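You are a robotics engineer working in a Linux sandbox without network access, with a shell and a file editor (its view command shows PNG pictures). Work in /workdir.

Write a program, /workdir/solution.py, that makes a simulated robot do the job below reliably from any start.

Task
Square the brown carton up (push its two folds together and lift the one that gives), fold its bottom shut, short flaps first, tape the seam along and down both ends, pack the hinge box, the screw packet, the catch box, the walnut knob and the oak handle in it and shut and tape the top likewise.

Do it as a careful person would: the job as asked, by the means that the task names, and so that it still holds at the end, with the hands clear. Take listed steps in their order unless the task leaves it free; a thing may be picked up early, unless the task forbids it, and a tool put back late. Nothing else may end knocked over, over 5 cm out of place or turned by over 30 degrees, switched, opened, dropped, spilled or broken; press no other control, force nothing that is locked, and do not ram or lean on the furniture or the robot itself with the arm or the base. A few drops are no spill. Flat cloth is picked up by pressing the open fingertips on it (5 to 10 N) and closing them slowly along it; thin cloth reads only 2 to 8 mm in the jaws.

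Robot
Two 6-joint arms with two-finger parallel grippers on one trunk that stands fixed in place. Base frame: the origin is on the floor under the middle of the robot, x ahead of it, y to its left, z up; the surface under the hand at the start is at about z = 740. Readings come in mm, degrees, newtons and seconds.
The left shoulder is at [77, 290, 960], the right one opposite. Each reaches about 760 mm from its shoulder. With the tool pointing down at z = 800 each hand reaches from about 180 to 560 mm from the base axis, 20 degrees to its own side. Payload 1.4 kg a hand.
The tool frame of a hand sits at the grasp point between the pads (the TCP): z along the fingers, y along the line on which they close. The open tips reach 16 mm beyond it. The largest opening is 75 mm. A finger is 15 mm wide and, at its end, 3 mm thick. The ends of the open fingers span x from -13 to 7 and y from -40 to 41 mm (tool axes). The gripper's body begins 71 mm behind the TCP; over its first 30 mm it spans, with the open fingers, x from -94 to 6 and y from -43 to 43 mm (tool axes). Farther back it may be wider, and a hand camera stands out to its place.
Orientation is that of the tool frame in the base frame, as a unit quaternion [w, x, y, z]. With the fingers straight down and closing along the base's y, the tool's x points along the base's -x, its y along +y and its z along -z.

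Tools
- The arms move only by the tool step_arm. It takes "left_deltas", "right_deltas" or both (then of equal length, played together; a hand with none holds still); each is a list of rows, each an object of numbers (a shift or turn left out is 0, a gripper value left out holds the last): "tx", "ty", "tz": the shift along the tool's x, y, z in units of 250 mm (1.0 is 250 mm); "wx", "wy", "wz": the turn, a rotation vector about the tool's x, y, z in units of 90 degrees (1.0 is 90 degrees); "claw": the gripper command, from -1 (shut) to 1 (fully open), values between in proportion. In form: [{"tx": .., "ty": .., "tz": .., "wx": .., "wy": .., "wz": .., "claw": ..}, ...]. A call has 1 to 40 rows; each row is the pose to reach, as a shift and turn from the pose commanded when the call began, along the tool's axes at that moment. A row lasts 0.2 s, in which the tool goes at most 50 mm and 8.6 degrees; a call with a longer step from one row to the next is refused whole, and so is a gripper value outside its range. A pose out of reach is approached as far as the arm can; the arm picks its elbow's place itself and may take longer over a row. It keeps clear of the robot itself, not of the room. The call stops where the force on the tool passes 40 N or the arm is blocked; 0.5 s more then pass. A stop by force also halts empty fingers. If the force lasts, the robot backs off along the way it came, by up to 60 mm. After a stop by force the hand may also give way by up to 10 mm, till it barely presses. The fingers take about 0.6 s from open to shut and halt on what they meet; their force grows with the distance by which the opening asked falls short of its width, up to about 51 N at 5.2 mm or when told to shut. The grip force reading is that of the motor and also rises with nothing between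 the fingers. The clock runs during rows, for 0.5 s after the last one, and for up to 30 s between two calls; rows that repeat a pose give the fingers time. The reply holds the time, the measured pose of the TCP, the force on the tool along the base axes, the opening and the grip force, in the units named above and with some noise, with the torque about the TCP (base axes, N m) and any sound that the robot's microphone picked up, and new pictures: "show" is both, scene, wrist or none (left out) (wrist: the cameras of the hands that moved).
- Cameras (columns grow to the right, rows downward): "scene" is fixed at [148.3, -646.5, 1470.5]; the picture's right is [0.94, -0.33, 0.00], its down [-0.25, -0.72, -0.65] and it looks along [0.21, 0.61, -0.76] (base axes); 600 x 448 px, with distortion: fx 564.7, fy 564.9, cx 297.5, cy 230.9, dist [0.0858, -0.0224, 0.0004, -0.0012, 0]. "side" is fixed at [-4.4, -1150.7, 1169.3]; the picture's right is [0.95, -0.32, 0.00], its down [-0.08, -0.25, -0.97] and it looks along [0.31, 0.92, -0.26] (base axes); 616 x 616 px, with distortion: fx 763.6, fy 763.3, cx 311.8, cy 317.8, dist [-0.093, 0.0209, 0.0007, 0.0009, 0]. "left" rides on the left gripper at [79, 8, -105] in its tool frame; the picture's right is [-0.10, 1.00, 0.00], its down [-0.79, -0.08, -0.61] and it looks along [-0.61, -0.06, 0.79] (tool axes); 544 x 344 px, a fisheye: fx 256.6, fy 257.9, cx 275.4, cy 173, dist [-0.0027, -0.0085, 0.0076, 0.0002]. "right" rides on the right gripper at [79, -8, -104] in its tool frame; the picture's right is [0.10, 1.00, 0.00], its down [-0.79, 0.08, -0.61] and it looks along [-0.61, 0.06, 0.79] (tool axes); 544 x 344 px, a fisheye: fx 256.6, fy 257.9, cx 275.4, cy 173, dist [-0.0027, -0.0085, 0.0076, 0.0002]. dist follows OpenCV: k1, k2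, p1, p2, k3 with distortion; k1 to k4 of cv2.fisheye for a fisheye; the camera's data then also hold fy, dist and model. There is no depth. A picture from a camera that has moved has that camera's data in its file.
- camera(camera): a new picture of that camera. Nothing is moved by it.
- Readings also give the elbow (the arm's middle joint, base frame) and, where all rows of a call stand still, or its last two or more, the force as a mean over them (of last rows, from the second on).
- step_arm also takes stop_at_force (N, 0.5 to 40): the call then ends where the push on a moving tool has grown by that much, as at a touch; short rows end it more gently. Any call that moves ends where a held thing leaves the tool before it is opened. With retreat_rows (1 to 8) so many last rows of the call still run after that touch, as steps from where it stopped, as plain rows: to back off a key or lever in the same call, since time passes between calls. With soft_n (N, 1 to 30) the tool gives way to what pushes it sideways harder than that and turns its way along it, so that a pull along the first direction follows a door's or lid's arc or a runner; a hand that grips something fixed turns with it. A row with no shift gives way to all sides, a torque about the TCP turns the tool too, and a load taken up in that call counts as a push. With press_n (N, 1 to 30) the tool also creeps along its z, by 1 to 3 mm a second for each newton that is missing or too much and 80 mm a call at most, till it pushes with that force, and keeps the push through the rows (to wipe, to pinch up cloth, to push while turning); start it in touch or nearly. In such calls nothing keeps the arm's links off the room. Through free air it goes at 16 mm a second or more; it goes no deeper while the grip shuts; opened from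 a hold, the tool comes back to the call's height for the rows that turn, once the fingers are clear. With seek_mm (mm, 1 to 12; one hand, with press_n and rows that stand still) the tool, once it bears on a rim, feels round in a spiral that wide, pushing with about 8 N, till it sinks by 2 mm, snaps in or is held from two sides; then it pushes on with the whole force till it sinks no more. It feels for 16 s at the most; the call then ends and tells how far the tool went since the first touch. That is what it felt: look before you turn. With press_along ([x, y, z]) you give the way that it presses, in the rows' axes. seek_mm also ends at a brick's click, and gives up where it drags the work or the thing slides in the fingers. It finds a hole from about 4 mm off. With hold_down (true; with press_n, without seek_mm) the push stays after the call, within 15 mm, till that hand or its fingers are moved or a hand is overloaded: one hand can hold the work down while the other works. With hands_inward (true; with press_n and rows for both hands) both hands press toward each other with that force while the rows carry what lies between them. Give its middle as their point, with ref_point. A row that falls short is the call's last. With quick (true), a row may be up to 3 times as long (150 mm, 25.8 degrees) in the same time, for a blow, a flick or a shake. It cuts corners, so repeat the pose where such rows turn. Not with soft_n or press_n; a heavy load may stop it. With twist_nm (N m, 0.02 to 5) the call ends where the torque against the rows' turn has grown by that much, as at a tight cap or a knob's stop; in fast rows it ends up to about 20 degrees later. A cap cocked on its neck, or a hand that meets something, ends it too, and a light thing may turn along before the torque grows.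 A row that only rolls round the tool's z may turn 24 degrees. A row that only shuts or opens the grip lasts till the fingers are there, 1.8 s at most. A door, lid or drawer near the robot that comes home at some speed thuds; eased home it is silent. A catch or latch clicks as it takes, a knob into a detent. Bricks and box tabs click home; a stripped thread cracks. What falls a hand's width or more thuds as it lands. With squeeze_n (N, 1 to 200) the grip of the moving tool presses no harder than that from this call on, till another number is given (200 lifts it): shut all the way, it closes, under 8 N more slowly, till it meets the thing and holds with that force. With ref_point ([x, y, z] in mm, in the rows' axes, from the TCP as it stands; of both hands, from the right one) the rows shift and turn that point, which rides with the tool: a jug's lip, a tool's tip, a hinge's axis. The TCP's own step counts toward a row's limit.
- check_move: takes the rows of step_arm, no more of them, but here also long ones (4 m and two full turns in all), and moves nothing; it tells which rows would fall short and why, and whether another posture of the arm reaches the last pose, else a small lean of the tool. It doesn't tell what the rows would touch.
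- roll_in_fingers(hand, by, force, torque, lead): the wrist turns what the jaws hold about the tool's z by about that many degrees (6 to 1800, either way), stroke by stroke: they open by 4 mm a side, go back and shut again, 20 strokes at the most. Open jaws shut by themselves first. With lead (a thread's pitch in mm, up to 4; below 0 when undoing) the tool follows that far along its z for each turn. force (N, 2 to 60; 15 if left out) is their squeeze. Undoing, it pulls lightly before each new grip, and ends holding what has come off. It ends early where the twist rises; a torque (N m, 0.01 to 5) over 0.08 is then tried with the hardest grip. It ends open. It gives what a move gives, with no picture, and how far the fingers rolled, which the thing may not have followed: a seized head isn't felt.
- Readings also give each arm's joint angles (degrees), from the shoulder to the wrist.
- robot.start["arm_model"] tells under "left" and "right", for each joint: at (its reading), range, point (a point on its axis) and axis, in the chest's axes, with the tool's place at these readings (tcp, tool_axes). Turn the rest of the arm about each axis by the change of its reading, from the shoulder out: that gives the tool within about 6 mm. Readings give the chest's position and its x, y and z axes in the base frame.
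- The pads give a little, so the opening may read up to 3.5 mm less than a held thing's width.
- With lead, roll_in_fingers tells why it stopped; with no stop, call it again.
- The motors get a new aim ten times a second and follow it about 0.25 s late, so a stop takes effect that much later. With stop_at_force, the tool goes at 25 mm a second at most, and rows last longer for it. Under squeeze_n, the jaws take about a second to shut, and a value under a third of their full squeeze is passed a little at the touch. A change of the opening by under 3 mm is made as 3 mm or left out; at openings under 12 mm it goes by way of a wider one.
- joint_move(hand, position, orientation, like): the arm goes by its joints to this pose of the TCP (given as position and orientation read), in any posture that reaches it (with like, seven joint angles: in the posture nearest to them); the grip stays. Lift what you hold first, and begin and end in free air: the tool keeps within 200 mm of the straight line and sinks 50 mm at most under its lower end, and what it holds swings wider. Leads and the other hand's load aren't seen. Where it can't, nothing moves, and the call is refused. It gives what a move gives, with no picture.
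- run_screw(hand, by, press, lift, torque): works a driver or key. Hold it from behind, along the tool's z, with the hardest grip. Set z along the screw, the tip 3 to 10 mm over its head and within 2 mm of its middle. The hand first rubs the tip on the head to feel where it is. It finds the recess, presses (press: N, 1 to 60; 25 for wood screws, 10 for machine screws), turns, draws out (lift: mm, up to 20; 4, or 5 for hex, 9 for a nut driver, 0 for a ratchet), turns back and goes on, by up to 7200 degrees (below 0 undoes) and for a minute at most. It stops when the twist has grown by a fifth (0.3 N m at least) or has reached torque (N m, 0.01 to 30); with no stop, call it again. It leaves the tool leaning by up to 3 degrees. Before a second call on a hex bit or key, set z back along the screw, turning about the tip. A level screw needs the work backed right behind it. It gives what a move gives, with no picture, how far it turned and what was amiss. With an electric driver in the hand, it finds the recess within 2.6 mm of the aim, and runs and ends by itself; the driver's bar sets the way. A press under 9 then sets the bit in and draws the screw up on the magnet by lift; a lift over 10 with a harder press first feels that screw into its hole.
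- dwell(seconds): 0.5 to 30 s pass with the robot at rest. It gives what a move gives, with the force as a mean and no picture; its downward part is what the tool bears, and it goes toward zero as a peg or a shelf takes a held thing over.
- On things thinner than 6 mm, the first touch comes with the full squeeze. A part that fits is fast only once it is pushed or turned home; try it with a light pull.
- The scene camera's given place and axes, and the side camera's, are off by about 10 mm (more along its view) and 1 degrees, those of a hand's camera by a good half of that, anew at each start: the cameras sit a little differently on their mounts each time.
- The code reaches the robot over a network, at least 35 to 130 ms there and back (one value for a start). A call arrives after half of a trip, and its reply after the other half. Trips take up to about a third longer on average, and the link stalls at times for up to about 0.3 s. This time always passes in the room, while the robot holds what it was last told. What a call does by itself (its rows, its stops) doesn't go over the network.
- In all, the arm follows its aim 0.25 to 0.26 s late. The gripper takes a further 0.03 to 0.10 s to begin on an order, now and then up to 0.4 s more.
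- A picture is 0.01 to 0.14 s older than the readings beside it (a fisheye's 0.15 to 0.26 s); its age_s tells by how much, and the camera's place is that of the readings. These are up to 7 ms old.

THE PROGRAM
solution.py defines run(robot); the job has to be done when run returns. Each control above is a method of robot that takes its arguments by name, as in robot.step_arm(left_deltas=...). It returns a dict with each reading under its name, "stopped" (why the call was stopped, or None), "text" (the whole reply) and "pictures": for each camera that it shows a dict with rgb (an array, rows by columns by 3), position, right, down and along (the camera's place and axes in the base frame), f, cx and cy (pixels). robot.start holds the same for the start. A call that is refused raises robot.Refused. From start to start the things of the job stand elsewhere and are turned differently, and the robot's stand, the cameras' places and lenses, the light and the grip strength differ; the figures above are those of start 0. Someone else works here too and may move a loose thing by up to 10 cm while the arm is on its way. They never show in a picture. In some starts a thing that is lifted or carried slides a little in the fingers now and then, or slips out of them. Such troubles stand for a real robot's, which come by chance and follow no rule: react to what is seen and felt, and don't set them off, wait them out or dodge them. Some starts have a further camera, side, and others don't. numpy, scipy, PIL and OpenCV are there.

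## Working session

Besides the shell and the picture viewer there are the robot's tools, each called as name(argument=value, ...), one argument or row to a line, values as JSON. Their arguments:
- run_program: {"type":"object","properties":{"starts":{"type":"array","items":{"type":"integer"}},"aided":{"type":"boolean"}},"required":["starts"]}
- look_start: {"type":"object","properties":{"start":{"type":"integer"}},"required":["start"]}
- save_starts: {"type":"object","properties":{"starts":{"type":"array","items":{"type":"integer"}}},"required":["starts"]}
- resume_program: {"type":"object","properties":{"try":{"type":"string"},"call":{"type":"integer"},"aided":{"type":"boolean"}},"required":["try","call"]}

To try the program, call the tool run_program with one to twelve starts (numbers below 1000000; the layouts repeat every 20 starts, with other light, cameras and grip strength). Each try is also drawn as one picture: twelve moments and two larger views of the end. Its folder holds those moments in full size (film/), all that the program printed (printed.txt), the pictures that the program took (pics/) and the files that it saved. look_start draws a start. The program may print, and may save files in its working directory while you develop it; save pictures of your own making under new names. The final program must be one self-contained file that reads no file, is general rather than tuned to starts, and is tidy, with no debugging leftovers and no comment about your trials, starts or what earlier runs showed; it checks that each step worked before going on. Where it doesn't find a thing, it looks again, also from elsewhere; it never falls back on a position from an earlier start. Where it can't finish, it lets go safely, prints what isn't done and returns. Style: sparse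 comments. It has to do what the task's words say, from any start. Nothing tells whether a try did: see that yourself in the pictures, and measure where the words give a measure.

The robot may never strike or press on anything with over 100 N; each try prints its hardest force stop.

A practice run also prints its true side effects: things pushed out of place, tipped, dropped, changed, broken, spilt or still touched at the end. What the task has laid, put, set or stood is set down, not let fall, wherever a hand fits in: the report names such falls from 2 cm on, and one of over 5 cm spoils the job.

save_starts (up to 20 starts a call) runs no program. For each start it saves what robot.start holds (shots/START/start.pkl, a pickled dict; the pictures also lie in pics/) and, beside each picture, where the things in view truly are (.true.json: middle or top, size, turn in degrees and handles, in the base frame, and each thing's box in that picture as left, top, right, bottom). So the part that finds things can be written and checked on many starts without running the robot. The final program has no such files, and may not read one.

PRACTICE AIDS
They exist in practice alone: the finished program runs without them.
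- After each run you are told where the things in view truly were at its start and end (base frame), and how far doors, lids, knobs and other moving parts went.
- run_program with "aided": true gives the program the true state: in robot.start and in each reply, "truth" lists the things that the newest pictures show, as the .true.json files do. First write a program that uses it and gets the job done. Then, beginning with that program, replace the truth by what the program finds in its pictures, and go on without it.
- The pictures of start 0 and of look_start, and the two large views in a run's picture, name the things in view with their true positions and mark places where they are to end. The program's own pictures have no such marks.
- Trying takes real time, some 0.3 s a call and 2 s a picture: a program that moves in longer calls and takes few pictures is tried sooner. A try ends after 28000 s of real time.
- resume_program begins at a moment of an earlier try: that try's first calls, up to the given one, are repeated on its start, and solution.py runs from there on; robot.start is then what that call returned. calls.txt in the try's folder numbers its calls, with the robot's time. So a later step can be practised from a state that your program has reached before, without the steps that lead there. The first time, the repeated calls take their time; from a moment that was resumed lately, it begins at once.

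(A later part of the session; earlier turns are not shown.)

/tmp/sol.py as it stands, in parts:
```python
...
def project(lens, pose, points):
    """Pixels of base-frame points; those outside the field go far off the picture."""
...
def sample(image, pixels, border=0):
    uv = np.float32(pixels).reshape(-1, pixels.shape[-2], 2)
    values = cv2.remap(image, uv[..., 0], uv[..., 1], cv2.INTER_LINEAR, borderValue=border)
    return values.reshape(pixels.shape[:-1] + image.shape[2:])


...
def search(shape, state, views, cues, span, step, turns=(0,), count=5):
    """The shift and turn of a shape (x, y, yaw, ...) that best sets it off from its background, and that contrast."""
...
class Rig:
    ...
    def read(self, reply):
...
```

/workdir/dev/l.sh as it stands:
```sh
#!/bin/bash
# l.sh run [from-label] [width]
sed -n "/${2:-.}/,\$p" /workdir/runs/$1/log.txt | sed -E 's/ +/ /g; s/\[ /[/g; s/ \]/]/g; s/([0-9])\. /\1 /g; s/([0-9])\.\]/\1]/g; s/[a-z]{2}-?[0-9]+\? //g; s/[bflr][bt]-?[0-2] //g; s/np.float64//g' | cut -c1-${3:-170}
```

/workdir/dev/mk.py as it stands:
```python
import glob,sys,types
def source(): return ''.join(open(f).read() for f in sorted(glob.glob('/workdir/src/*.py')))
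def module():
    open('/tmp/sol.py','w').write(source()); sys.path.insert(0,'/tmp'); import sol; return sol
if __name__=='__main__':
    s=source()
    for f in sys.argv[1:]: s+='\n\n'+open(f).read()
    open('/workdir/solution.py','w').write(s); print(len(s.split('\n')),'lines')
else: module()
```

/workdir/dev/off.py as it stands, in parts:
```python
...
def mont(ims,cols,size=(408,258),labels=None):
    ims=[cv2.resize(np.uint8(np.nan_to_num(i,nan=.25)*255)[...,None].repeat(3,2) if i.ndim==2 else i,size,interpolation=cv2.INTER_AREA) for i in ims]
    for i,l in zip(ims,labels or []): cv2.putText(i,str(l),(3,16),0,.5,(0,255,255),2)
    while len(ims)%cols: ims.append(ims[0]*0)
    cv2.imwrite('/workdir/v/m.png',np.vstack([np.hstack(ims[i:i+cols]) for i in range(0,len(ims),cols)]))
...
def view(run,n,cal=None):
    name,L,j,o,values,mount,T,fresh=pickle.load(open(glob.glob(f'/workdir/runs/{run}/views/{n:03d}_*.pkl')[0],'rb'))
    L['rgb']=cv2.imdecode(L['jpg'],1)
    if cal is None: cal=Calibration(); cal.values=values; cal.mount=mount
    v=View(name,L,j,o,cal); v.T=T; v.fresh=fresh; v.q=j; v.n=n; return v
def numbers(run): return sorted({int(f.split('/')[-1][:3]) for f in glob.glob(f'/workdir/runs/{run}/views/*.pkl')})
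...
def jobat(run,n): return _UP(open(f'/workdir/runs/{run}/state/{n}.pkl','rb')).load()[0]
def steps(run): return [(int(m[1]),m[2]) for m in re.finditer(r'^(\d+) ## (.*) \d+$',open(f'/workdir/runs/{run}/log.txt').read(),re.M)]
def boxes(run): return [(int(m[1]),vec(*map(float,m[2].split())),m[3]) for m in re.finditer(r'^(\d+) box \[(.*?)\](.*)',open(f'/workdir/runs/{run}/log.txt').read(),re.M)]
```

run_program(
  starts=[4,25,26,28,29,33,34,39],
  aided=true,
)

```text
start 4: the program ran to its end; ended at 1087 s after 478 calls; force stops 2, the hardest at 43 N; side effects: none; picture: runs/071_start4/film.png
truly, at the start (base frame, mm): brown carton middle [357.0, -202.0, 742.0], turned -98.0 degrees; hinge box middle [494.0, 306.0, 761.0], turned 52.0 degrees; brown carton inside top [315.0, -196.0, 808.0], turned -98.0 degrees; screw packet middle [576.0, 261.0, 763.0], turned 63.0 degrees; catch box middle [520.0, 175.0, 759.0], turned 56.0 degrees; walnut knob middle [434.0, 214.0, 765.0], turned -32.0 degrees; oak handle middle [430.0, 116.0, 760.0], turned -26.0 degrees; brown carton left bottom flap middle [284.0, -162.0, 748.0], turned to 0.0 degrees (shut 90.0, open 0.0); brown carton left wall middle [361.0, -172.0, 748.0], turned to 2.0 degrees (shut 90.0, open 0.0); brown carton front bottom flap middle [276.0, -191.0, 742.0], turned to 0.0 degrees (shut 90.0, open 0.0); brown carton left top flap middle [438.0, -183.0, 748.0], turned to 0.0 degrees (shut 90.0, open 0.0); brown carton front top flap middle [438.0, -213.0, 742.0], turned to 0.0 degrees (shut 90.0, open 0.0); brown carton back bottom flap middle [259.0, -320.0, 750.0], turned to 0.0 degrees (shut 90.0, open 0.0); brown carton back wall middle [339.0, -331.0, 750.0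], turned to 178.0 degrees (shut 90.0, open 0.0); brown carton right bottom flap middle [258.0, -350.0, 744.0], turned to -0.0 degrees (shut 90.0, open 0.0); brown carton right wall middle [335.0, -361.0, 744.0], turned to 2.0 degrees (shut 90.0, open 0.0)
truly, at the end (base frame, mm): brown carton middle [452.0, -49.0, 790.0], turned -45.0 degrees; hinge box middle [401.0, -110.0, 782.0], turned 46.0 degrees; brown carton inside top [406.0, -96.0, 748.0], turned -45.0 degrees; screw packet middle [438.0, -167.0, 762.0], turned 44.0 degrees; catch box middle [399.0, -130.0, 756.0], turned 45.0 degrees; walnut knob middle [340.0, -67.0, 764.0], turned 19.0 degrees; oak handle middle [380.0, -97.0, 756.0], turned 45.0 degrees; blue tape gun middle [342.0, -503.0, 769.0], turned -20.0 degrees; fittings board middle [486.0, 206.0, 744.0], turned -32.0 degrees; brown carton left wall middle [338.0, -30.0, 790.0], turned to 88.1 degrees (shut 90.0, open 0.0); brown carton left top flap middle [362.0, -52.0, 834.0], turned to 90.0 degrees (shut 90.0, open 0.0); brown carton front top flap middle [429.0, -72.0, 838.0], turned to 90.4 degrees (shut 90.0, open 0.0); brown carton left bottom flap middle [362.0, -52.0, 746.0], turned to 90.0 degrees (shut 90.0, open 0.0); brown carton back top flap middle [385.0, -123.0, 838.0], turned to 90.3 degrees (shut 90.0, open 0.0)
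truly, parts that move: brown carton left bottom flap turns from 90 (shut) to 0 (open) degrees: 0 at the start, 0 to 166.3 on the way, 90 at the end; brown carton left wall turns from 90 (shut) to 0 (open) degrees: 2 at the start, 2 to 135 on the way, 88.1 at the end; brown carton front bottom flap turns from 90 (shut) to 0 (open) degrees: 0 at the start, 0 to 90.7 on the way, 90.3 at the end; brown carton left top flap turns from 90 (shut) to 0 (open) degrees: 0 at the start, -1.5 to 143.6 on the way, 90 at the end; brown carton front top flap turns from 90 (shut) to 0 (open) degrees: 0 at the start, -11.2 to 90.4 on the way, 90.4 at the end; brown carton back bottom flap turns from 90 (shut) to 0 (open) degrees: 0 at the start, -13.6 to 90.7 on the way, 90.1 at the end; brown carton back wall turns from 90 (shut) to 0 (open) degrees: 178 at the start, 45 to 178 on the way, 91.9 at the end; brown carton right bottom flap turns from 90 (shut) to 0 (open) degrees: -0 at the start, -0 to 169.3 on the way, 89.8 at the end
FAILED 153 turn the tape gun a move ended early: stopped in row 9 (right hand): the force
FAILED 169 turn the tape gun a move ended early: stopped in row 9 (right hand): the force

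start 25: the program ran to its end; ended at 567 s after 300 calls; force stops 0; side effects: none; picture: runs/071_start25/film.png
truly, at the start (base frame, mm): brown carton middle [418.0, -114.0, 742.0], turned -79.0 degrees; hinge box middle [352.0, 194.0, 761.0], turned -130.0 degrees; brown carton inside top [377.0, -123.0, 808.0], turned -79.0 degrees; screw packet middle [272.0, 243.0, 763.0], turned -119.0 degrees; catch box middle [332.0, 327.0, 759.0], turned -126.0 degrees; walnut knob middle [416.0, 284.0, 765.0], turned 146.0 degrees; oak handle middle [425.0, 381.0, 760.0], turned 152.0 degrees; brown carton left bottom flap middle [336.0, -100.0, 748.0], turned to 0.0 degrees (shut 90.0, open 0.0); brown carton front bottom flap middle [339.0, -130.0, 742.0], turned to 0.0 degrees (shut 90.0, open 0.0); brown carton left wall middle [412.0, -85.0, 748.0], turned to 2.0 degrees (shut 90.0, open 0.0); fittings board middle [365.0, 295.0, 744.0], turned 146.0 degrees; brown carton left top flap middle [488.0, -69.0, 748.0], turned to 0.0 degrees (shut 90.0, open 0.0); brown carton back bottom flap middle [364.0, -258.0, 750.0], turned to 0.0 degrees (shut 90.0, open 0.0); brown carton front top flap middle [498.0, -98.0, 742.0], turned to 0.0 degrees (shut 90.0, open 0.0); brown carton back wall middle [444.0, -242.0, 750.0], turned to 178.0 degrees (shut 90.0, open 0.0); brown carton right bottom flap middle [374.0, -287.0, 744.0], turned to -0.0 degrees (shut 90.0, open 0.0)
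truly, at the end (base frame, mm): brown carton middle [334.0, -216.0, 854.0], turned -49.0 degrees; hinge box middle [352.0, 194.0, 761.0], turned -130.0 degrees; brown carton inside top [384.0, -172.0, 896.0], turned -49.0 degrees; screw packet middle [272.0, 243.0, 763.0], turned -119.0 degrees; catch box middle [332.0, 327.0, 759.0], turned -126.0 degrees; walnut knob middle [416.0, 284.0, 765.0], turned 146.0 degrees; oak handle middle [425.0, 381.0, 760.0], turned 152.0 degrees; brown carton front bottom flap middle [353.0, -198.0, 922.0], turned to 52.6 degrees (shut 90.0, open 0.0); brown carton left bottom flap middle [343.0, -127.0, 892.0], turned to 100.8 degrees (shut 90.0, open 0.0); brown carton back bottom flap middle [419.0, -150.0, 922.0], turned to 52.6 degrees (shut 90.0, open 0.0); brown carton right bottom flap middle [429.0, -221.0, 897.0], turned to 92.6 degrees (shut 90.0, open 0.0); brown carton left wall middle [323.0, -101.0, 854.0], turned to 87.0 degrees (shut 90.0, open 0.0); brown carton back wall middle [439.0, -133.0, 854.0], turned to 93.0 degrees (shut 90.0, open 0.0); brown carton right wall middle [450.0, -247.0, 854.0], turned to 87.0 degrees (shut 90.0, open 0.0); brown carton front top flap middle [334.0, -216.0, 773.0], turned to 0.2 degrees (shut 90.0, open 0.0); brown carton left top flap middle [323.0, -102.0, 777.0], turned to 1.3 degrees (shut 90.0, open 0.0)
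truly, parts that move: brown carton left bottom flap turns from 90 (shut) to 0 (open) degrees: 0 at the start, 0 to 168.1 on the way, 100.8 at the end; brown carton front bottom flap turns from 90 (shut) to 0 (open) degrees: 0 at the start, 0 to 90.7 on the way, 52.6 at the end; brown carton left wall turns from 90 (shut) to 0 (open) degrees: 2 at the start, 2 to 135 on the way, 87 at the end; brown carton left top flap turns from 90 (shut) to 0 (open) degrees: 0 at the start, 0 to 3.9 on the way, 1.3 at the end; brown carton back bottom flap turns from 90 (shut) to 0 (open) degrees: 0 at the start, -14.6 to 90.5 on the way, 52.6 at the end; brown carton front top flap turns from 90 (shut) to 0 (open) degrees: 0 at the start, -0.5 to 0.3 on the way, 0.2 at the end; brown carton back wall turns from 90 (shut) to 0 (open) degrees: 178 at the start, 45 to 178 on the way, 93 at the end; brown carton right bottom flap turns from 90 (shut) to 0 (open) degrees: -0 at the start, -0 to 169 on the way, 92.6 at the end
FAILED 76 square the carton the fingertips did not reach the table beside the carton
FAILED 96 square the carton the fingertips did not reach the table beside the carton
FAILED 117 square the carton the fingertips did not reach the table beside the carton
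FAILED 138 square the carton the fingertips did not reach the table beside the carton
FAILED 238 turn the tape gun a pose is out of the right arm's reach
FAILED 250 turn the tape gun a pose is out of the right arm's reach
FAILED 262 turn the tape gun a pose is out of the right arm's reach
FAILED 274 turn the tape gun a pose is out of the right arm's reach
FAILED 286 turn the tape gun a pose is out of the right arm's reach
FAILED 299 END could not turn the tape gun

start 26: the program ran to its end; ended at 714 s after 312 calls; force stops 0; side effects: none; picture: runs/071_start26/film.png
truly, at the start (base frame, mm): brown carton middle [455.0, -164.0, 742.0], turned -58.0 degrees; hinge box middle [527.0, 140.0, 761.0], turned -55.0 degrees; brown carton inside top [419.0, -186.0, 808.0], turned -58.0 degrees; screw packet middle [460.0, 74.0, 763.0], turned -44.0 degrees; catch box middle [393.0, 153.0, 759.0], turned -51.0 degrees; walnut knob middle [456.0, 224.0, 765.0], turned -139.0 degrees; oak handle middle [364.0, 256.0, 760.0], turned -133.0 degrees; brown carton left bottom flap middle [373.0, -180.0, 748.0], turned to 0.0 degrees (shut 90.0, open 0.0); brown carton front bottom flap middle [386.0, -207.0, 742.0], turned to 0.0 degrees (shut 90.0, open 0.0); brown carton left wall middle [439.0, -138.0, 748.0], turned to 2.0 degrees (shut 90.0, open 0.0); brown carton left top flap middle [505.0, -97.0, 748.0], turned to 0.0 degrees (shut 90.0, open 0.0); fittings board middle [433.0, 177.0, 744.0], turned -139.0 degrees; brown carton front top flap middle [524.0, -121.0, 742.0], turned to 0.0 degrees (shut 90.0, open 0.0); brown carton back bottom flap middle [455.0, -317.0, 750.0], turned to 0.0 degrees (shut 90.0, open 0.0); brown carton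 back wall middle [524.0, -274.0, 750.0], turned to 178.0 degrees (shut 90.0, open 0.0); brown carton right bottom flap middle [474.0, -341.0, 744.0], turned to -0.0 degrees (shut 90.0, open 0.0)
truly, at the end (base frame, mm): brown carton middle [471.0, -46.0, 790.0], turned -46.0 degrees; hinge box middle [527.0, 140.0, 761.0], turned -55.0 degrees; brown carton inside top [423.0, -92.0, 748.0], turned -46.0 degrees; screw packet middle [460.0, 74.0, 763.0], turned -44.0 degrees; catch box middle [393.0, 153.0, 759.0], turned -51.0 degrees; walnut knob middle [456.0, 224.0, 765.0], turned -139.0 degrees; oak handle middle [364.0, 256.0, 760.0], turned -133.0 degrees; brown carton back top flap middle [381.0, -143.0, 871.0], turned to 1.2 degrees (shut 90.0, open 0.0); brown carton right top flap middle [493.0, -164.0, 867.0], turned to 0.8 degrees (shut 90.0, open 0.0); brown carton left top flap middle [358.0, -26.0, 867.0], turned to 1.1 degrees (shut 90.0, open 0.0); brown carton front top flap middle [473.0, -44.0, 871.0], turned to -5.0 degrees (shut 90.0, open 0.0); brown carton back wall middle [380.0, -144.0, 790.0], turned to 93.0 degrees (shut 90.0, open 0.0); brown carton right wall middle [493.0, -164.0, 790.0], turned to 87.0 degrees (shut 90.0, open 0.0); brown carton left wall middle [358.0, -25.0, 790.0], turned to 87.0 degrees (shut 90.0, open 0.0); brown carton back bottom flap middle [404.0, -121.0, 742.0], turned to 90.6 degrees (shut 90.0, open 0.0); brown carton right bottom flap middle [469.0, -142.0, 750.0], turned to 98.4 degrees (shut 90.0, open 0.0)
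truly, parts that move: brown carton left bottom flap turns from 90 (shut) to 0 (open) degrees: 0 at the start, 0 to 166.6 on the way, 98.3 at the end; brown carton front bottom flap turns from 90 (shut) to 0 (open) degrees: 0 at the start, -0.3 to 90.7 on the way, 90.6 at the end; brown carton left wall turns from 90 (shut) to 0 (open) degrees: 2 at the start, 2 to 135 on the way, 87 at the end; brown carton left top flap turns from 90 (shut) to 0 (open) degrees: 0 at the start, 0 to 3.3 on the way, 1.1 at the end; brown carton front top flap turns from 90 (shut) to 0 (open) degrees: 0 at the start, -10.9 to 1.5 on the way, -5 at the end; brown carton back bottom flap turns from 90 (shut) to 0 (open) degrees: 0 at the start, -18.2 to 90.7 on the way, 90.6 at the end; brown carton back wall turns from 90 (shut) to 0 (open) degrees: 178 at the start, 45 to 178 on the way, 93 at the end; brown carton right bottom flap turns from 90 (shut) to 0 (open) degrees: -0 at the start, -0 to 167.6 on the way, 98.4 at the end
FAILED 247 pack the screw packet a pose is out of the left arm's reach
FAILED 260 pack the screw packet a pose is out of the left arm's reach
FAILED 273 pack the screw packet a pose is out of the left arm's reach
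FAILED 286 pack the screw packet a pose is out of the left arm's reach
FAILED 299 pack the screw packet a pose is out of the left arm's reach
FAILED 311 END could not pack the screw packet

start 28: the program ran to its end; ended at 1269 s after 580 calls; force stops 3, the hardest at 44 N; side effects: fit gun is still touched; picture: runs/071_start28/film.png
truly, at the start (base frame, mm): brown carton middle [465.0, -179.0, 742.0], turned -92.0 degrees; hinge box middle [516.0, 198.0, 761.0], turned 154.0 degrees; brown carton inside top [423.0, -178.0, 808.0], turned -92.0 degrees; screw packet middle [544.0, 288.0, 763.0], turned 165.0 degrees; catch box middle [639.0, 250.0, 759.0], turned 158.0 degrees; walnut knob middle [618.0, 158.0, 765.0], turned 70.0 degrees; oak handle middle [714.0, 173.0, 760.0], turned 76.0 degrees; brown carton left bottom flap middle [388.0, -146.0, 748.0], turned to 0.0 degrees (shut 90.0, open 0.0); brown carton front bottom flap middle [384.0, -176.0, 742.0], turned to 0.0 degrees (shut 90.0, open 0.0); brown carton left wall middle [466.0, -149.0, 748.0], turned to 2.0 degrees (shut 90.0, open 0.0); brown carton back bottom flap middle [380.0, -306.0, 750.0], turned to 0.0 degrees (shut 90.0, open 0.0); brown carton right bottom flap middle [383.0, -336.0, 744.0], turned to -0.0 degrees (shut 90.0, open 0.0); brown carton back wall middle [461.0, -309.0, 750.0], turned to 178.0 degrees (shut 90.0, open 0.0); brown carton left top flap middle [543.0, -151.0, 748.0], turned to 0.0 degrees (shut 90.0, open 0.0); brown carton front top flap middle [546.0, -181.0, 742.0], turned to 0.0 degrees (shut 90.0, open 0.0); brown carton right wall middle [460.0, -339.0, 744.0], turned to 2.0 degrees (shut 90.0, open 0.0)
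truly, at the end (base frame, mm): brown carton middle [504.0, -43.0, 790.0], turned -45.0 degrees; hinge box middle [429.0, -73.0, 768.0], turned -136.0 degrees; brown carton inside top [457.0, -90.0, 748.0], turned -45.0 degrees; screw packet middle [492.0, -153.0, 762.0], turned -136.0 degrees; catch box middle [460.0, -127.0, 762.0], turned -139.0 degrees; walnut knob middle [397.0, -55.0, 764.0], turned 106.0 degrees; oak handle middle [450.0, -106.0, 756.0], turned 31.0 degrees; brown carton right top flap middle [503.0, -137.0, 834.0], turned to 90.6 degrees (shut 90.0, open 0.0); blue tape gun middle [458.0, -205.0, 886.0], turned -153.0 degrees; brown carton back top flap middle [436.0, -116.0, 838.0], turned to 90.4 degrees (shut 90.0, open 0.0); brown carton front top flap middle [481.0, -66.0, 838.0], turned to 90.4 degrees (shut 90.0, open 0.0); brown carton right wall middle [527.0, -160.0, 790.0], turned to 88.4 degrees (shut 90.0, open 0.0); brown carton left top flap middle [414.0, -45.0, 834.0], turned to 90.5 degrees (shut 90.0, open 0.0); brown carton back wall middle [412.0, -139.0, 790.0], turned to 91.6 degrees (shut 90.0, open 0.0); brown carton right bottom flap middle [503.0, -137.0, 745.0], turned to 89.7 degrees (shut 90.0, open 0.0); brown carton back bottom flap middle [436.0, -116.0, 742.0], turned to 90.0 degrees (shut 90.0, open 0.0)
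truly, parts that move: brown carton left bottom flap turns from 90 (shut) to 0 (open) degrees: 0 at the start, 0 to 166 on the way, 89.7 at the end; brown carton front bottom flap turns from 90 (shut) to 0 (open) degrees: 0 at the start, -0.1 to 90.7 on the way, 90.1 at the end; brown carton left wall turns from 90 (shut) to 0 (open) degrees: 2 at the start, 2 to 135 on the way, 88.4 at the end; brown carton back bottom flap turns from 90 (shut) to 0 (open) degrees: 0 at the start, -17.3 to 90.7 on the way, 90 at the end; brown carton right bottom flap turns from 90 (shut) to 0 (open) degrees: -0 at the start, -0 to 166.7 on the way, 89.7 at the end; brown carton back wall turns from 90 (shut) to 0 (open) degrees: 178 at the start, 45 to 178 on the way, 91.6 at the end; brown carton left top flap turns from 90 (shut) to 0 (open) degrees: 0 at the start, -4.3 to 143.3 on the way, 90.5 at the end; brown carton front top flap turns from 90 (shut) to 0 (open) degrees: 0 at the start, -14.5 to 90.4 on the way, 90.4 at the end
FAILED 410 tape the top what the right hand held slipped out
FAILED 436 tape the top a move ended early: stopped in row 21 (left hand): the force
FAILED 468 tape the top a move ended early: stopped in row 21 (left hand): the force
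FAILED 500 tape the top a move ended early: stopped in row 22 (left hand): the force
FAILED 545 tape the top the tape's end did not stick
FAILED 547 find the carton again a move was refused: row 1 steps farther than a row can; noth
FAILED 549 find the carton again a move was refused: row 1 steps farther than a row can; noth
FAILED 551 find the carton again a move was refused: row 1 steps farther than a row can; noth
FAILED 553 find the carton again a move was refused: row 1 steps farther than a row can; noth
FAILED 555 find the carton again a move was refused: row 1 steps farther than a row can; noth
FAILED 557 find the carton again a move was refused: row 1 steps farther than a row can; noth
FAILED 559 find the carton again a move was refused: row 1 steps farther than a row can; noth
FAILED 561 find the carton again a move was refused: row 1 steps farther than a row can; noth
FAILED 563 find the carton again a move was refused: row 1 steps farther than a row can; noth
FAILED 565 find the carton again a move was refused: row 1 steps farther than a row can; noth
FAILED 567 find the carton again a move was refused: row 1 steps farther than a row can; noth
FAILED 568 END could not find the carton again

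start 29: the program ran to its end; ended at 460 s after 274 calls; force stops 2, the hardest at 46 N; side effects: none; picture: runs/071_start29/film.png
truly, at the start (base frame, mm): brown carton middle [334.0, -55.0, 742.0], turned -65.0 degrees; hinge box middle [580.0, 366.0, 761.0], turned -11.0 degrees; brown carton inside top [296.0, -73.0, 808.0], turned -65.0 degrees; screw packet middle [576.0, 272.0, 763.0], turned 0.0 degrees; catch box middle [474.0, 283.0, 759.0], turned -7.0 degrees; walnut knob middle [470.0, 377.0, 765.0], turned -95.0 degrees; oak handle middle [381.0, 337.0, 760.0], turned -89.0 degrees; brown carton left wall middle [322.0, -28.0, 748.0], turned to 2.0 degrees (shut 90.0, open 0.0); brown carton left bottom flap middle [251.0, -61.0, 748.0], turned to 0.0 degrees (shut 90.0, open 0.0); brown carton front bottom flap middle [261.0, -89.0, 742.0], turned to 0.0 degrees (shut 90.0, open 0.0); brown carton left top flap middle [392.0, 5.0, 748.0], turned to 0.0 degrees (shut 90.0, open 0.0); brown carton front top flap middle [408.0, -21.0, 742.0], turned to 0.0 degrees (shut 90.0, open 0.0); brown carton back wall middle [389.0, -173.0, 750.0], turned to 178.0 degrees (shut 90.0, open 0.0); brown carton back bottom flap middle [316.0, -207.0, 750.0], turned to 0.0 degrees (shut 90.0, open 0.0); brown carton back top flap middle [463.0, -138.0, 750.0], turned to 0.0 degrees (shut 90.0, open 0.0); brown carton right wall middle [402.0, -200.0, 744.0], turned to 2.0 degrees (shut 90.0, open 0.0)
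truly, at the end (base frame, mm): hinge box middle [580.0, 366.0, 761.0], turned -11.0 degrees; brown carton inside top [325.0, -73.0, 808.0], turned -88.0 degrees; screw packet middle [576.0, 272.0, 763.0], turned 0.0 degrees; catch box middle [474.0, 283.0, 759.0], turned -7.0 degrees; walnut knob middle [470.0, 377.0, 765.0], turned -95.0 degrees; oak handle middle [381.0, 337.0, 760.0], turned -89.0 degrees; brown carton left wall middle [366.0, -41.0, 748.0], turned to 2.0 degrees (shut 90.0, open 0.0); brown carton left bottom flap middle [288.0, -45.0, 748.0], turned to 0.0 degrees (shut 90.0, open 0.0); brown carton back wall middle [372.0, -201.0, 750.0], turned to 178.0 degrees (shut 90.0, open 0.0); brown carton front bottom flap middle [286.0, -75.0, 742.0], turned to 0.0 degrees (shut 90.0, open 0.0); brown carton right wall middle [373.0, -232.0, 744.0], turned to 2.0 degrees (shut 90.0, open 0.0); brown carton back bottom flap middle [291.0, -205.0, 750.0], turned to 0.0 degrees (shut 90.0, open 0.0); brown carton back top flap middle [453.0, -198.0, 750.0], turned to 0.1 degrees (shut 90.0, open 0.0); brown carton left top flap middle [443.0, -38.0, 748.0], turned to 0.0 degrees (shut 90.0, open 0.0); brown carton right bottom flap middle [296.0, -235.0, 744.0], turned to -0.0 degrees (shut 90.0, open 0.0); brown carton front top flap middle [448.0, -68.0, 742.0], turned to 0.0 degrees (shut 90.0, open 0.0)
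truly, parts that move: brown carton left wall turns from 90 (shut) to 0 (open) degrees: 2 at the start, 2 to 2 on the way, 2 at the end; brown carton left bottom flap turns from 90 (shut) to 0 (open) degrees: 0 at the start, 0 to 0 on the way, 0 at the end; brown carton front bottom flap turns from 90 (shut) to 0 (open) degrees: 0 at the start, 0 to 0 on the way, 0 at the end; brown carton left top flap turns from 90 (shut) to 0 (open) degrees: 0 at the start, 0 to 0 on the way, 0 at the end; brown carton front top flap turns from 90 (shut) to 0 (open) degrees: 0 at the start, 0 to 0 on the way, 0 at the end; brown carton back wall turns from 90 (shut) to 0 (open) degrees: 178 at the start, 178 to 178 on the way, 178 at the end; brown carton back bottom flap turns from 90 (shut) to 0 (open) degrees: 0 at the start, 0 to 0 on the way, 0 at the end; brown carton back top flap turns from 90 (shut) to 0 (open) degrees: 0 at the start, 0 to 0.1 on the way, 0.1 at the end
FAILED 76 square the carton the fingertips did not reach the table beside the carton
FAILED 112 square the carton the fingertips did not reach the table beside the carton
FAILED 149 square the carton the fingertips did not reach the table beside the carton
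FAILED 238 square the carton a move ended early: stopped in row 3 (left hand): the force 
FAILED 263 square the carton a move ended early: stopped in row 3 (left hand): the force 
FAILED 273 END could not square the carton

start 33: the program ran to its end; ended at 687 s after 331 calls; force stops 4, the hardest at 56 N; side effects: none; picture: runs/071_start33/film.png
truly, at the start (base frame, mm): hinge box middle [659.0, 245.0, 761.0], turned 10.0 degrees; brown carton inside top [436.0, -192.0, 808.0], turned -105.0 degrees; screw packet middle [689.0, 156.0, 763.0], turned 21.0 degrees; catch box middle [590.0, 130.0, 759.0], turned 14.0 degrees; walnut knob middle [553.0, 217.0, 765.0], turned -74.0 degrees; oak handle middle [484.0, 148.0, 760.0], turned -68.0 degrees; brown carton left bottom flap middle [410.0, -154.0, 748.0], turned to 0.0 degrees (shut 90.0, open 0.0); brown carton front bottom flap middle [399.0, -182.0, 742.0], turned to 0.0 degrees (shut 90.0, open 0.0); brown carton left wall middle [485.0, -174.0, 748.0], turned to 2.0 degrees (shut 90.0, open 0.0); brown carton back bottom flap middle [365.0, -307.0, 750.0], turned to 0.0 degrees (shut 90.0, open 0.0); brown carton right bottom flap middle [361.0, -337.0, 744.0], turned to -0.0 degrees (shut 90.0, open 0.0); brown carton back wall middle [443.0, -328.0, 750.0], turned to 178.0 degrees (shut 90.0, open 0.0); brown carton left top flap middle [560.0, -194.0, 748.0], turned to 0.0 degrees (shut 90.0, open 0.0); brown carton right wall middle [435.0, -358.0, 744.0], turned to 2.0 degrees (shut 90.0, open 0.0); brown carton front top flap middle [556.0, -224.0, 742.0], turned to 0.0 degrees (shut 90.0, open 0.0); fittings board middle [585.0, 177.0, 744.0], turned -74.0 degrees
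truly, at the end (base frame, mm): brown carton middle [339.0, -227.0, 854.0], turned -44.0 degrees; hinge box middle [659.0, 245.0, 761.0], turned 10.0 degrees; brown carton inside top [385.0, -179.0, 896.0], turned -44.0 degrees; screw packet middle [689.0, 156.0, 763.0], turned 21.0 degrees; catch box middle [590.0, 130.0, 759.0], turned 14.0 degrees; walnut knob middle [553.0, 217.0, 765.0], turned -74.0 degrees; oak handle middle [484.0, 148.0, 760.0], turned -68.0 degrees; brown carton left bottom flap middle [340.0, -137.0, 891.0], turned to 102.0 degrees (shut 90.0, open 0.0); brown carton front bottom flap middle [362.0, -203.0, 902.0], turned to 90.7 degrees (shut 90.0, open 0.0); brown carton back bottom flap middle [413.0, -159.0, 902.0], turned to 90.4 degrees (shut 90.0, open 0.0); brown carton left wall middle [318.0, -113.0, 854.0], turned to 87.0 degrees (shut 90.0, open 0.0); brown carton right bottom flap middle [434.0, -225.0, 896.0], turned to 94.4 degrees (shut 90.0, open 0.0); brown carton back wall middle [436.0, -136.0, 854.0], turned to 93.0 degrees (shut 90.0, open 0.0); brown carton right wall middle [457.0, -249.0, 854.0], turned to 87.0 degrees (shut 90.0, open 0.0); brown carton left top flap middle [319.0, -114.0, 777.0], turned to 1.3 degrees (shut 90.0, open 0.0); brown carton front top flap middle [338.0, -227.0, 773.0], turned to -0.9 degrees (shut 90.0, open 0.0)
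truly, parts that move: brown carton left bottom flap turns from 90 (shut) to 0 (open) degrees: 0 at the start, 0 to 168 on the way, 102 at the end; brown carton front bottom flap turns from 90 (shut) to 0 (open) degrees: 0 at the start, -1.5 to 90.7 on the way, 90.7 at the end; brown carton left wall turns from 90 (shut) to 0 (open) degrees: 2 at the start, 2 to 135 on the way, 87 at the end; brown carton back bottom flap turns from 90 (shut) to 0 (open) degrees: 0 at the start, -24.6 to 90.5 on the way, 90.4 at the end; brown carton right bottom flap turns from 90 (shut) to 0 (open) degrees: -0 at the start, -0 to 168.2 on the way, 94.4 at the end; brown carton back wall turns from 90 (shut) to 0 (open) degrees: 178 at the start, 45 to 178 on the way, 93 at the end; brown carton left top flap turns from 90 (shut) to 0 (open) degrees: 0 at the start, 0 to 3.9 on the way, 1.3 at the end; brown carton right wall turns from 90 (shut) to 0 (open) degrees: 2 at the start, 2 to 135 on the way, 87 at the end
FAILED 243 fold the short bottom flaps a move ended early: stopped in row 20 (right hand): the forc
FAILED 267 fold the short bottom flaps a move ended early: stopped in row 20 (right hand): the forc
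FAILED 291 fold the short bottom flaps a move ended early: stopped in row 20 (right hand): the forc
FAILED 315 fold the short bottom flaps a move ended early: stopped in row 20 (right hand): the forc
FAILED 330 END could not fold the short bottom flaps

start 34: the program ran to its end; ended at 1045 s after 460 calls; force stops 0; side effects: none; picture: runs/071_start34/film.png
truly, at the start (base frame, mm): brown carton middle [410.0, -203.0, 742.0], turned -75.0 degrees; hinge box middle [518.0, 298.0, 761.0], turned 61.0 degrees; brown carton inside top [369.0, -214.0, 808.0], turned -75.0 degrees; screw packet middle [607.0, 266.0, 763.0], turned 72.0 degrees; catch box middle [564.0, 172.0, 759.0], turned 65.0 degrees; walnut knob middle [473.0, 198.0, 765.0], turned -23.0 degrees; oak handle middle [484.0, 101.0, 760.0], turned -17.0 degrees; brown carton left bottom flap middle [327.0, -195.0, 748.0], turned to 0.0 degrees (shut 90.0, open 0.0); brown carton front bottom flap middle [332.0, -225.0, 742.0], turned to 0.0 degrees (shut 90.0, open 0.0); brown carton left wall middle [402.0, -174.0, 748.0], turned to 2.0 degrees (shut 90.0, open 0.0); brown carton back bottom flap middle [366.0, -350.0, 750.0], turned to 0.0 degrees (shut 90.0, open 0.0); brown carton back wall middle [444.0, -329.0, 750.0], turned to 178.0 degrees (shut 90.0, open 0.0); brown carton left top flap middle [477.0, -154.0, 748.0], turned to 0.0 degrees (shut 90.0, open 0.0); brown carton front top flap middle [489.0, -182.0, 742.0], turned to 0.0 degrees (shut 90.0, open 0.0); brown carton right bottom flap middle [377.0, -378.0, 744.0], turned to -0.0 degrees (shut 90.0, open 0.0); brown carton back top flap middle [523.0, -307.0, 750.0], turned to 0.0 degrees (shut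 90.0, open 0.0)
truly, at the end (base frame, mm): brown carton middle [466.0, -19.0, 790.0], turned -43.0 degrees; brown carton inside top [421.0, -68.0, 748.0], turned -43.0 degrees; screw packet middle [450.0, -135.0, 762.0], turned 46.0 degrees; catch box middle [423.0, -106.0, 763.0], turned 43.0 degrees; oak handle middle [412.0, -73.0, 753.0], turned 42.0 degrees; blue tape gun middle [387.0, -512.0, 769.0], turned -3.0 degrees; brown carton left top flap middle [377.0, -26.0, 834.0], turned to 90.0 degrees (shut 90.0, open 0.0); brown carton left wall middle [352.0, -4.0, 790.0], turned to 87.7 degrees (shut 90.0, open 0.0); fittings board middle [525.0, 197.0, 744.0], turned -23.0 degrees; brown carton front top flap middle [444.0, -44.0, 838.0], turned to 90.4 degrees (shut 90.0, open 0.0); brown carton left bottom flap middle [377.0, -26.0, 746.0], turned to 89.9 degrees (shut 90.0, open 0.0); brown carton back top flap middle [402.0, -96.0, 838.0], turned to 90.3 degrees (shut 90.0, open 0.0); brown carton front bottom flap middle [444.0, -44.0, 742.0], turned to 90.1 degrees (shut 90.0, open 0.0); brown carton back wall middle [379.0, -121.0, 790.0], turned to 92.3 degrees (shut 90.0, open 0.0)
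truly, parts that move: brown carton left bottom flap turns from 90 (shut) to 0 (open) degrees: 0 at the start, 0 to 167.1 on the way, 89.9 at the end; brown carton front bottom flap turns from 90 (shut) to 0 (open) degrees: 0 at the start, -1.5 to 90.7 on the way, 90.1 at the end; brown carton left wall turns from 90 (shut) to 0 (open) degrees: 2 at the start, 2 to 135 on the way, 87.7 at the end; brown carton back bottom flap turns from 90 (shut) to 0 (open) degrees: 0 at the start, -14.6 to 90.5 on the way, 90.1 at the end; brown carton back wall turns from 90 (shut) to 0 (open) degrees: 178 at the start, 45 to 178 on the way, 92.3 at the end; brown carton left top flap turns from 90 (shut) to 0 (open) degrees: 0 at the start, -3.3 to 143.2 on the way, 90 at the end; brown carton front top flap turns from 90 (shut) to 0 (open) degrees: 0 at the start, -11.8 to 90.4 on the way, 90.4 at the end; brown carton right bottom flap turns from 90 (shut) to 0 (open) degrees: -0 at the start, -0 to 168.5 on the way, 89.8 at the end

start 39: the program ran to its end; ended at 826 s after 365 calls; force stops 0; side effects: none; picture: runs/071_start39/film.png
truly, at the start (base frame, mm): brown carton middle [367.0, -166.0, 742.0], turned -84.0 degrees; hinge box middle [389.0, 268.0, 761.0], turned 74.0 degrees; brown carton inside top [325.0, -171.0, 808.0], turned -84.0 degrees; screw packet middle [482.0, 256.0, 763.0], turned 85.0 degrees; catch box middle [463.0, 155.0, 759.0], turned 78.0 degrees; walnut knob middle [368.0, 159.0, 765.0], turned -10.0 degrees; oak handle middle [401.0, 68.0, 760.0], turned -4.0 degrees; brown carton left wall middle [364.0, -137.0, 748.0], turned to 2.0 degrees (shut 90.0, open 0.0); brown carton left bottom flap middle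 [287.0, -145.0, 748.0], turned to 0.0 degrees (shut 90.0, open 0.0); brown carton front bottom flap middle [286.0, -175.0, 742.0], turned to 0.0 degrees (shut 90.0, open 0.0); brown carton left top flap middle [441.0, -128.0, 748.0], turned to 0.0 degrees (shut 90.0, open 0.0); brown carton back wall middle [381.0, -296.0, 750.0], turned to 178.0 degrees (shut 90.0, open 0.0); brown carton front top flap middle [448.0, -158.0, 742.0], turned to 0.0 degrees (shut 90.0, open 0.0); brown carton back bottom flap middle [300.0, -305.0, 750.0], turned to 0.0 degrees (shut 90.0, open 0.0); brown carton back top flap middle [462.0, -287.0, 750.0], turned to 0.0 degrees (shut 90.0, open 0.0); brown carton right wall middle [384.0, -326.0, 744.0], turned to 2.0 degrees (shut 90.0, open 0.0)
truly, at the end (base frame, mm): brown carton middle [330.0, -50.0, 790.0], turned -33.0 degrees; hinge box middle [389.0, 268.0, 761.0], turned 74.0 degrees; brown carton inside top [293.0, -106.0, 748.0], turned -33.0 degrees; screw packet middle [482.0, 256.0, 763.0], turned 85.0 degrees; catch box middle [463.0, 155.0, 759.0], turned 78.0 degrees; walnut knob middle [368.0, 159.0, 765.0], turned -10.0 degrees; oak handle middle [401.0, 68.0, 760.0], turned -4.0 degrees; brown carton back top flap middle [260.0, -164.0, 871.0], turned to 1.3 degrees (shut 90.0, open 0.0); brown carton left top flap middle [213.0, -54.0, 867.0], turned to -0.5 degrees (shut 90.0, open 0.0); brown carton front top flap middle [332.0, -47.0, 871.0], turned to -6.9 degrees (shut 90.0, open 0.0); brown carton right top flap middle [375.0, -160.0, 867.0], turned to 0.9 degrees (shut 90.0, open 0.0); brown carton back wall middle [260.0, -165.0, 790.0], turned to 92.0 degrees (shut 90.0, open 0.0); brown carton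 left wall middle [214.0, -54.0, 790.0], turned to 88.0 degrees (shut 90.0, open 0.0); brown carton right wall middle [376.0, -161.0, 790.0], turned to 88.0 degrees (shut 90.0, open 0.0); brown carton left bottom flap middle [242.0, -72.0, 750.0], turned to 98.1 degrees (shut 90.0, open 0.0); brown carton back bottom flap middle [278.0, -137.0, 742.0], turned to 90.8 degrees (shut 90.0, open 0.0)
truly, parts that move: brown carton left wall turns from 90 (shut) to 0 (open) degrees: 2 at the start, 2 to 135 on the way, 88 at the end; brown carton left bottom flap turns from 90 (shut) to 0 (open) degrees: 0 at the start, 0 to 166 on the way, 98.1 at the end; brown carton front bottom flap turns from 90 (shut) to 0 (open) degrees: 0 at the start, -1.5 to 90.8 on the way, 90.7 at the end; brown carton left top flap turns from 90 (shut) to 0 (open) degrees: 0 at the start, -1.4 to 3.3 on the way, -0.5 at the end; brown carton back wall turns from 90 (shut) to 0 (open) degrees: 178 at the start, 45 to 178 on the way, 92 at the end; brown carton front top flap turns from 90 (shut) to 0 (open) degrees: 0 at the start, -10.4 to 2.7 on the way, -6.9 at the end; brown carton back bottom flap turns from 90 (shut) to 0 (open) degrees: 0 at the start, -13.6 to 91 on the way, 90.8 at the end; brown carton back top flap turns from 90 (shut) to 0 (open) degrees: 0 at the start, -0.1 to 2.9 on the way, 1.3 at the end
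FAILED 295 make room at the top a move ended early: out of reach
FAILED 309 make room at the top a move ended early: out of reach
FAILED 323 make room at the top a move ended early: out of reach
FAILED 337 make room at the top a move ended early: out of reach
FAILED 351 make room at the top a move ended early: out of reach
FAILED 364 END could not make room at the top
```

```bash
cd /workdir; dev/l.sh 071_start29 . 130 | sed 's/| C.*//' | grep -E "calib|floor|push|thirty|goal" | head -42; echo; dev/l.sh 071_start25 . 130 | sed 's/| C.*//' | grep -E "calib|floor|push|thirty|goal" | head -22; grep -h "still there" runs/071*/log.txt | awk '{d=$5-$4; if(d>0.05) printf "%s:%s/%s ",$1,$4,$5}'; grep -hE "^[0-9]+ hang" runs/071*/log.txt | awk '{printf "%s ",$3}'
```

```text
41 calibrated [333.8 -51.3 -64.9] 0.96 [-2.3 -2.5 2.5 0.2 0.8 -0.1] 
50 flat goal [420 -70 -104] -0.29
60 floor 0.50 0.70 [-1.6 3.7 11.3] [1 0.8 4.2] 0.00 0.00
76 floor 0.08 16.97 [-2.3 2.1 5.4] [-2 1.3 5] 0.00 0.00
89 flat goal [420 -70 -104] -0.29
97 floor 0.88 2.28 [-0.8 3.3 8] [-7.8 -6.2 17] 0.00 0.00
112 floor -0.13 14.04 [-2.1 2.4 3.8] [1.7 -0.1 5.9] 0.00 0.00
125 flat goal [420 -70 -104] -0.29
133 floor 1.43 0.63 [-3 1.6 5.6] [-3.6 -3.3 10.9] 0.00 0.00
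149 floor 0.46 11.80 [-1 2.4 4.8] [1.6 -1.2 7.2] 0.00 0.00
162 flat goal [420 -70 -104] -0.29
170 floor 1.09 1.73 [-2.9 3.5 6.7] [-14.8 -10.7 28.2] 0.00 0.00
186 floor 0.26 7.83 [-1.2 0.7 4.1] [-3 -1.7 11.4] 0.00 0.00
189 push 4.50 [289.8 0 22.6] 18.30 [-0.1 1.4 0.6] [-1.2 1.5 0] 
196 flat goal [420 -70 -104] -0.29
203 floor 2.00 2.03 [-2.4 3.7 6.6] [-7.5 -5.3 15.8] 0.00 0.00
219 floor 0.33 7.33 [0.2 1.2 4.8] [-0.3 -3.1 9.6] 0.00 0.00
222 push 6.50 [287.6 -3.3 24.6] 20.46 [1.2 0.5 0.1] [-1.7 0.6 0.2] 
229 flat goal [420 -70 -104] -0.29
236 floor 1.33 1.65 [-3.9 9 16.7] [-4.2 -2.1 9.4] 0.00 0.00
253 flat goal [420 -70 -104] -0.29
261 floor 1.72 1.79 [-1.6 7 14.1] [-4 -4.5 11] 0.00 0.00

42 calibrated [414.4 -118.1 -78.6] 0.95 [2.1 -0 -0.2 -3 -1.3 0.4] 
53 flat goal [420 -90 -88] 13.63
61 floor -0.20 1.10 [-2.5 5 8.4] [-2.3 -0.1 5.3] 0.00 0.00
76 floor -0.29 14.86 [-0.3 3.6 6.4] [-1.3 1.2 5.7] 0.00 0.00
96 floor -1.08 14.98 [-2.3 5.6 7.7] [1.6 -0.3 4.2] 0.00 0.00
117 floor -0.43 13.35 [-3.5 5.6 8.7] [0.7 0.6 4.3] 0.00 0.00
138 floor -0.57 12.48 [-2.6 4 6.7] [-1.1 0.2 5] 0.00 0.00
159 floor -0.38 0.15 [-1.4 2.6 6.1] [-1.2 -0.3 4] 0.00 0.00
162 push 4.50 [321.6 -0.7 7] 6.81 [1.9 15.2 9.4] [0.4 -8.5 0.5] 
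164 push 18 [320 1.7 5.9] [-1.9 20 6.8] [0.4 -20.2 0.9] 
166 push 25 [319.7 1.2 8.9] [1.9 26 8.3] [1.8 -25.7 0.3] 
168 push 30 [318.3 -0.5 14] [0.7 31.3 10.2] [2.4 -31.9 2.4] 
170 thirty 6.68 [305 0.7 65] [-1.8 14.1 5] [1 -11.1 3.3] 
2.80 3.00 2.70 3.00 2.70 2.70 2.90 0.00 2.80 0.00 2.80 2.50 
```

```bash
cd /workdir && dev/l.sh 071_start25 . 130 | grep -E "^[0-9]+ (flat \[|room|gun \[)" | head -12;  dev/l.sh 071_start29 . 130 | grep -E "^[0-9]+ (flat \[|room|gun \[|stan)" | head -9; grep -E -A3 "^[0-9]+ hang 0.00" runs/071*/log.txt | sed -E 's/ +/ /g' | cut -c1-150; dev/py - <<'E'
from off import *
ims=[]
for run in ('071_start25','071_start29'):
    ns=[n for n in numbers(run) if n<76][-3:]
    ims+=[view(run,ns[1]).lens['rgb'][...,::-1],view(run,ns[2]).lens['rgb'][...,::-1]]
mont(ims,2,(544,380))
E
```

```text
3 room [634.9 -39 -79.3] [345.7 499.7 -83.3]
42 room [636.4 -37.7 -78.9] [347.8 500.6 -83.4]
44 gun [346.8 -515.9 188.3] 0.48 0.63 | [525, -449, 769] 9 t0
53 flat [413.8 -117.8 -78.7] 0.86 | C[418, -114, 742] y-79 t0 lw2 rw2 
53 room to square -40.04
69 flat [420 -90.9 -87.6] 0.97 | C[424, -87, 742] y-87 t0? lw2 rw2 
84 flat [419.8 -91.1 -87.6] 0.96 | C[424, -87, 742] y-87 t0? lw2 rw2 
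89 flat [419.8 -91.1 -87.6] 0.96 | C[424, -87, 742] y-87 t0? lw2 rw2 
89 room to square 13.63
104 flat [420 -91.1 -87.6] 0.95 | C[424, -87, 742] y-87 t0? lw2 rw2 
109 flat [420.1 -91.2 -87.7] 0.95 | C[424, -87, 742] y-87 t0? lw2 rw2 
109 room to square 13.63
3 room [569.8 -54.1 -84.6] [296.1 526.3 -83.6]
41 room [560.3 -63 -82.8] [278.8 539.6 -82.8]
43 gun [440.1 -380.4 17] 0.41 0.75 | [443, -380, 769] 16 t0
50 flat [333.4 -52 -64.8] 0.94 | C[334, -55, 742] y-65 t0? lw2 rw2 
50 room to square -17.48
50 stances [(15, 0, 0, 13), (0, 15, 0, 14)]
68 flat [417.3 -65.8 -102.9] 0.96 | C[418, -69, 742] y-103 t0? lw2 rw2 
84 flat [415.3 -64.3 -101.6] 0.95 | C[417, -67, 742] y-102 t0? lw2 rw2 
89 flat [415.2 -64.4 -101.6] 0.94 | C[417, -67, 742] y-102 t0? lw2 rw2 
runs/071_start34/log.txt:234 hang 0.00 [ 2.5 -1.9 1.2] | C[378, -98, 790] y-47 t90 bb90 fb91 lb99 rb94 bt1 ft-6 lt1 rt0 lw87 rw87 
runs/071_start34/log.txt-236 down 0.00 [0.3 0.8 0.1] | C[378, -98, 790] y-47 t90 bb90 fb91 lb99 rb94 bt1 ft-6 lt1 rt0 lw87 rw87 
runs/071_start34/log.txt-244 box [ 330.5 -140.5 -46.6 1.7 -2.1 -1.3 -7.5 0.8] 0.91 | [ 331.5 -145.5] -46.7 | C[378, -98, 790] y-47 t90 bb90? fb91 lb99
runs/071_start34/log.txt-244 room to work -23.47
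--
runs/071_start39/log.txt:284 hang 0.00 [-0.7 2.8 -0.7] | C[335, -110, 790] y-38 t90 bb91? fb91 lb99? rb102 bt1 ft-7 lt1 rt1 lw88 rw88 
runs/071_start39/log.txt-286 down 0.00 [-0.3 -1. -0.2] | C[335, -110, 790] y-38 t90 bb91? fb91 lb98 rb102 bt1 ft-7 lt1 rt1 lw88 rw88 
runs/071_start39/log.txt-294 box [ 294.6 -169.2 -38.1 3.9 -1.3 1.1 -9. 1.4] 0.98 | [ 295. -164.] -38.3 | C[335, -110, 790] y-38 t90 bb91? fb91 lb98? r
runs/071_start39/log.txt-294 room to work -36.90
```

View /workdir/v/m.png

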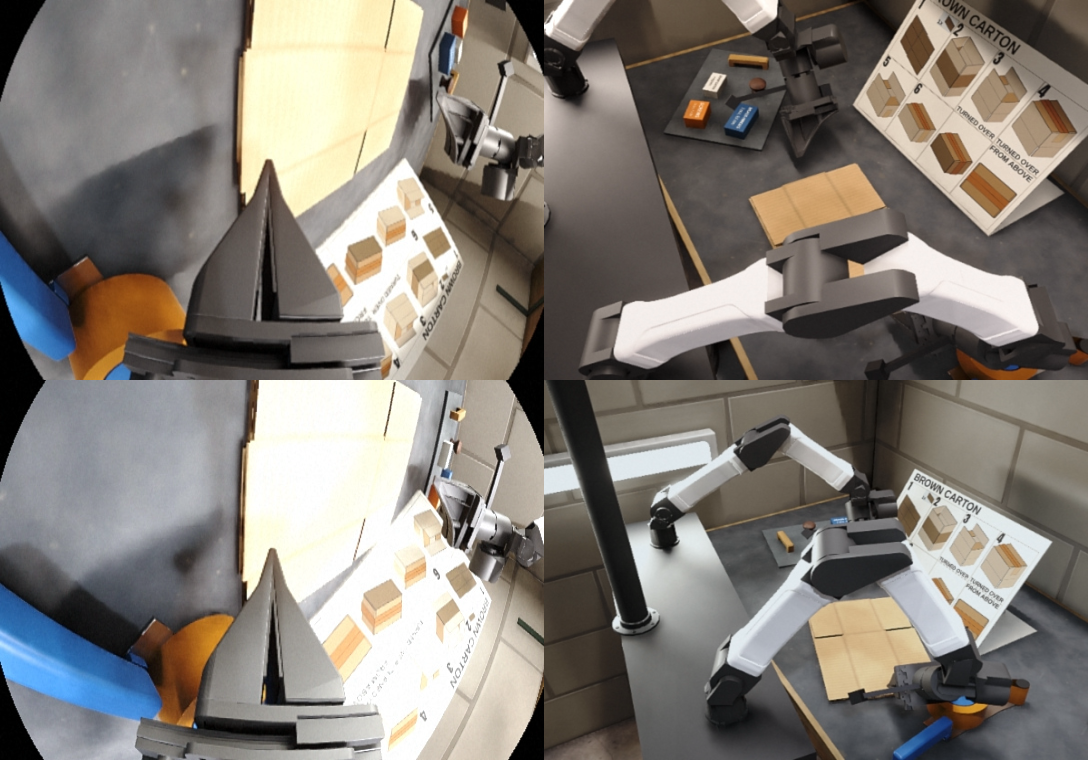

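```bash
cd /workdir && cat >> dev/off.py <<'E'
def ortho(v,x0=100,x1=750,y0=-900,y1=-200,s=2,im=None):
    g=np.stack(np.meshgrid(np.arange(x1,x0,-s),np.arange(y1,y0,-s),[740.],indexing='ij'),-1)[:,:,0]
    o=sample(v.lens['rgb'][...,::-1].copy() if im is None else im,project(v.lens,v.pose,g))
    if im is None: o[(x1%100)//s::100//s,::4]=(0,255,0); o[::4,(y1%100)//s::100//s]=(0,255,0)
    return o
E
dev/py - <<'E'
from off import *
ims=[];L=[]
for run in sorted(glob.glob('runs/07[01]*'))+['runs/066_start1','runs/065_start6']:
    run=run[5:]
    m=re.search(r'^(\d+) gun (\[.*)',open(f'runs/{run}/log.txt').read(),re.M); print(run,re.sub(' +',' ',m[2]))
    ims.append(ortho(view(run,int(m[1])))); L.append(run[9:])
mont(ims,5,(315,292),L)
E
dev/l.sh 071_start4 "## turn the tape" 250 | sed 's/| C.*//' | head -7
```

```text
070_start0 [ 328.7 -486.1 352.4] 0.59 0.62 | [329, -476, 769] -7 t0
070_start10 [ 447.2 -600. 0.8] 0.67 0.84 | [459, -599, 769] 1 t0
070_start2 [ 519.8 -550.4 -2.4] 0.80 0.89 | [519, -542, 769] -1 t0
070_start3 [ 407.3 -494.8 -2.6] 0.73 0.80 | [406, -487, 769] -2 t0
070_start4 [ 333.1 -515.2 342.1] 0.62 0.83 | [334, -498, 769] -17 t0
071_start25 [ 346.8 -515.9 188.3] 0.48 0.63 | [525, -449, 769] 9 t0
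071_start26 [ 481.6 -480.5 23.5] 0.84 0.94 | [471, -483, 769] 24 t0
071_start28 [ 444.7 -554.5 19.1] 0.55 0.66 | [443, -552, 769] 20 t0
071_start29 [ 440.1 -380.4 17. ] 0.41 0.75 | [443, -380, 769] 16 t0
071_start33 [ 570.5 -551.5 7.2] 0.68 0.79 | [580, -549, 769] 7 t0
071_start34 [ 383.7 -513.4 -1.9] 0.69 0.81 | [382, -508, 769] -1 t0
071_start39 [ 444.1 -573. 342.9] 0.73 0.79 | [444, -561, 769] -16 t0
071_start4 [ 330.7 -504.8 341.9] 0.55 0.53 | [334, -498, 769] -17 t0
066_start1 [ 441.1 -569.5 21.5] 0.82 0.93 | [438, -567, 769] 22 t0
065_start6 [ 474.1 -483. 23.2] 0.87
150 ## turn the tape gun 502
150 shift [330.7 -504.8 376.9] 7.33
152 gun [335.3 -506 341.9] 0.99 0.94 | [334, -498, 769] -17 t0
153 > stopped in row 9 (right hand): the force on the tool passed its limit at 43 N (the readings are from after the stop); the commanded pose is now the measured one
153 FAILED turn the tape gun a move ended early: stopped in row 9 (right hand): the force on the tool passed its limit at 43 N (the readings are from after the stop); the commanded pose is now the measured one [('shift_gun', 1614), ('take_gun', 1591)
154 failed 
154 ## find the carton again 514
```

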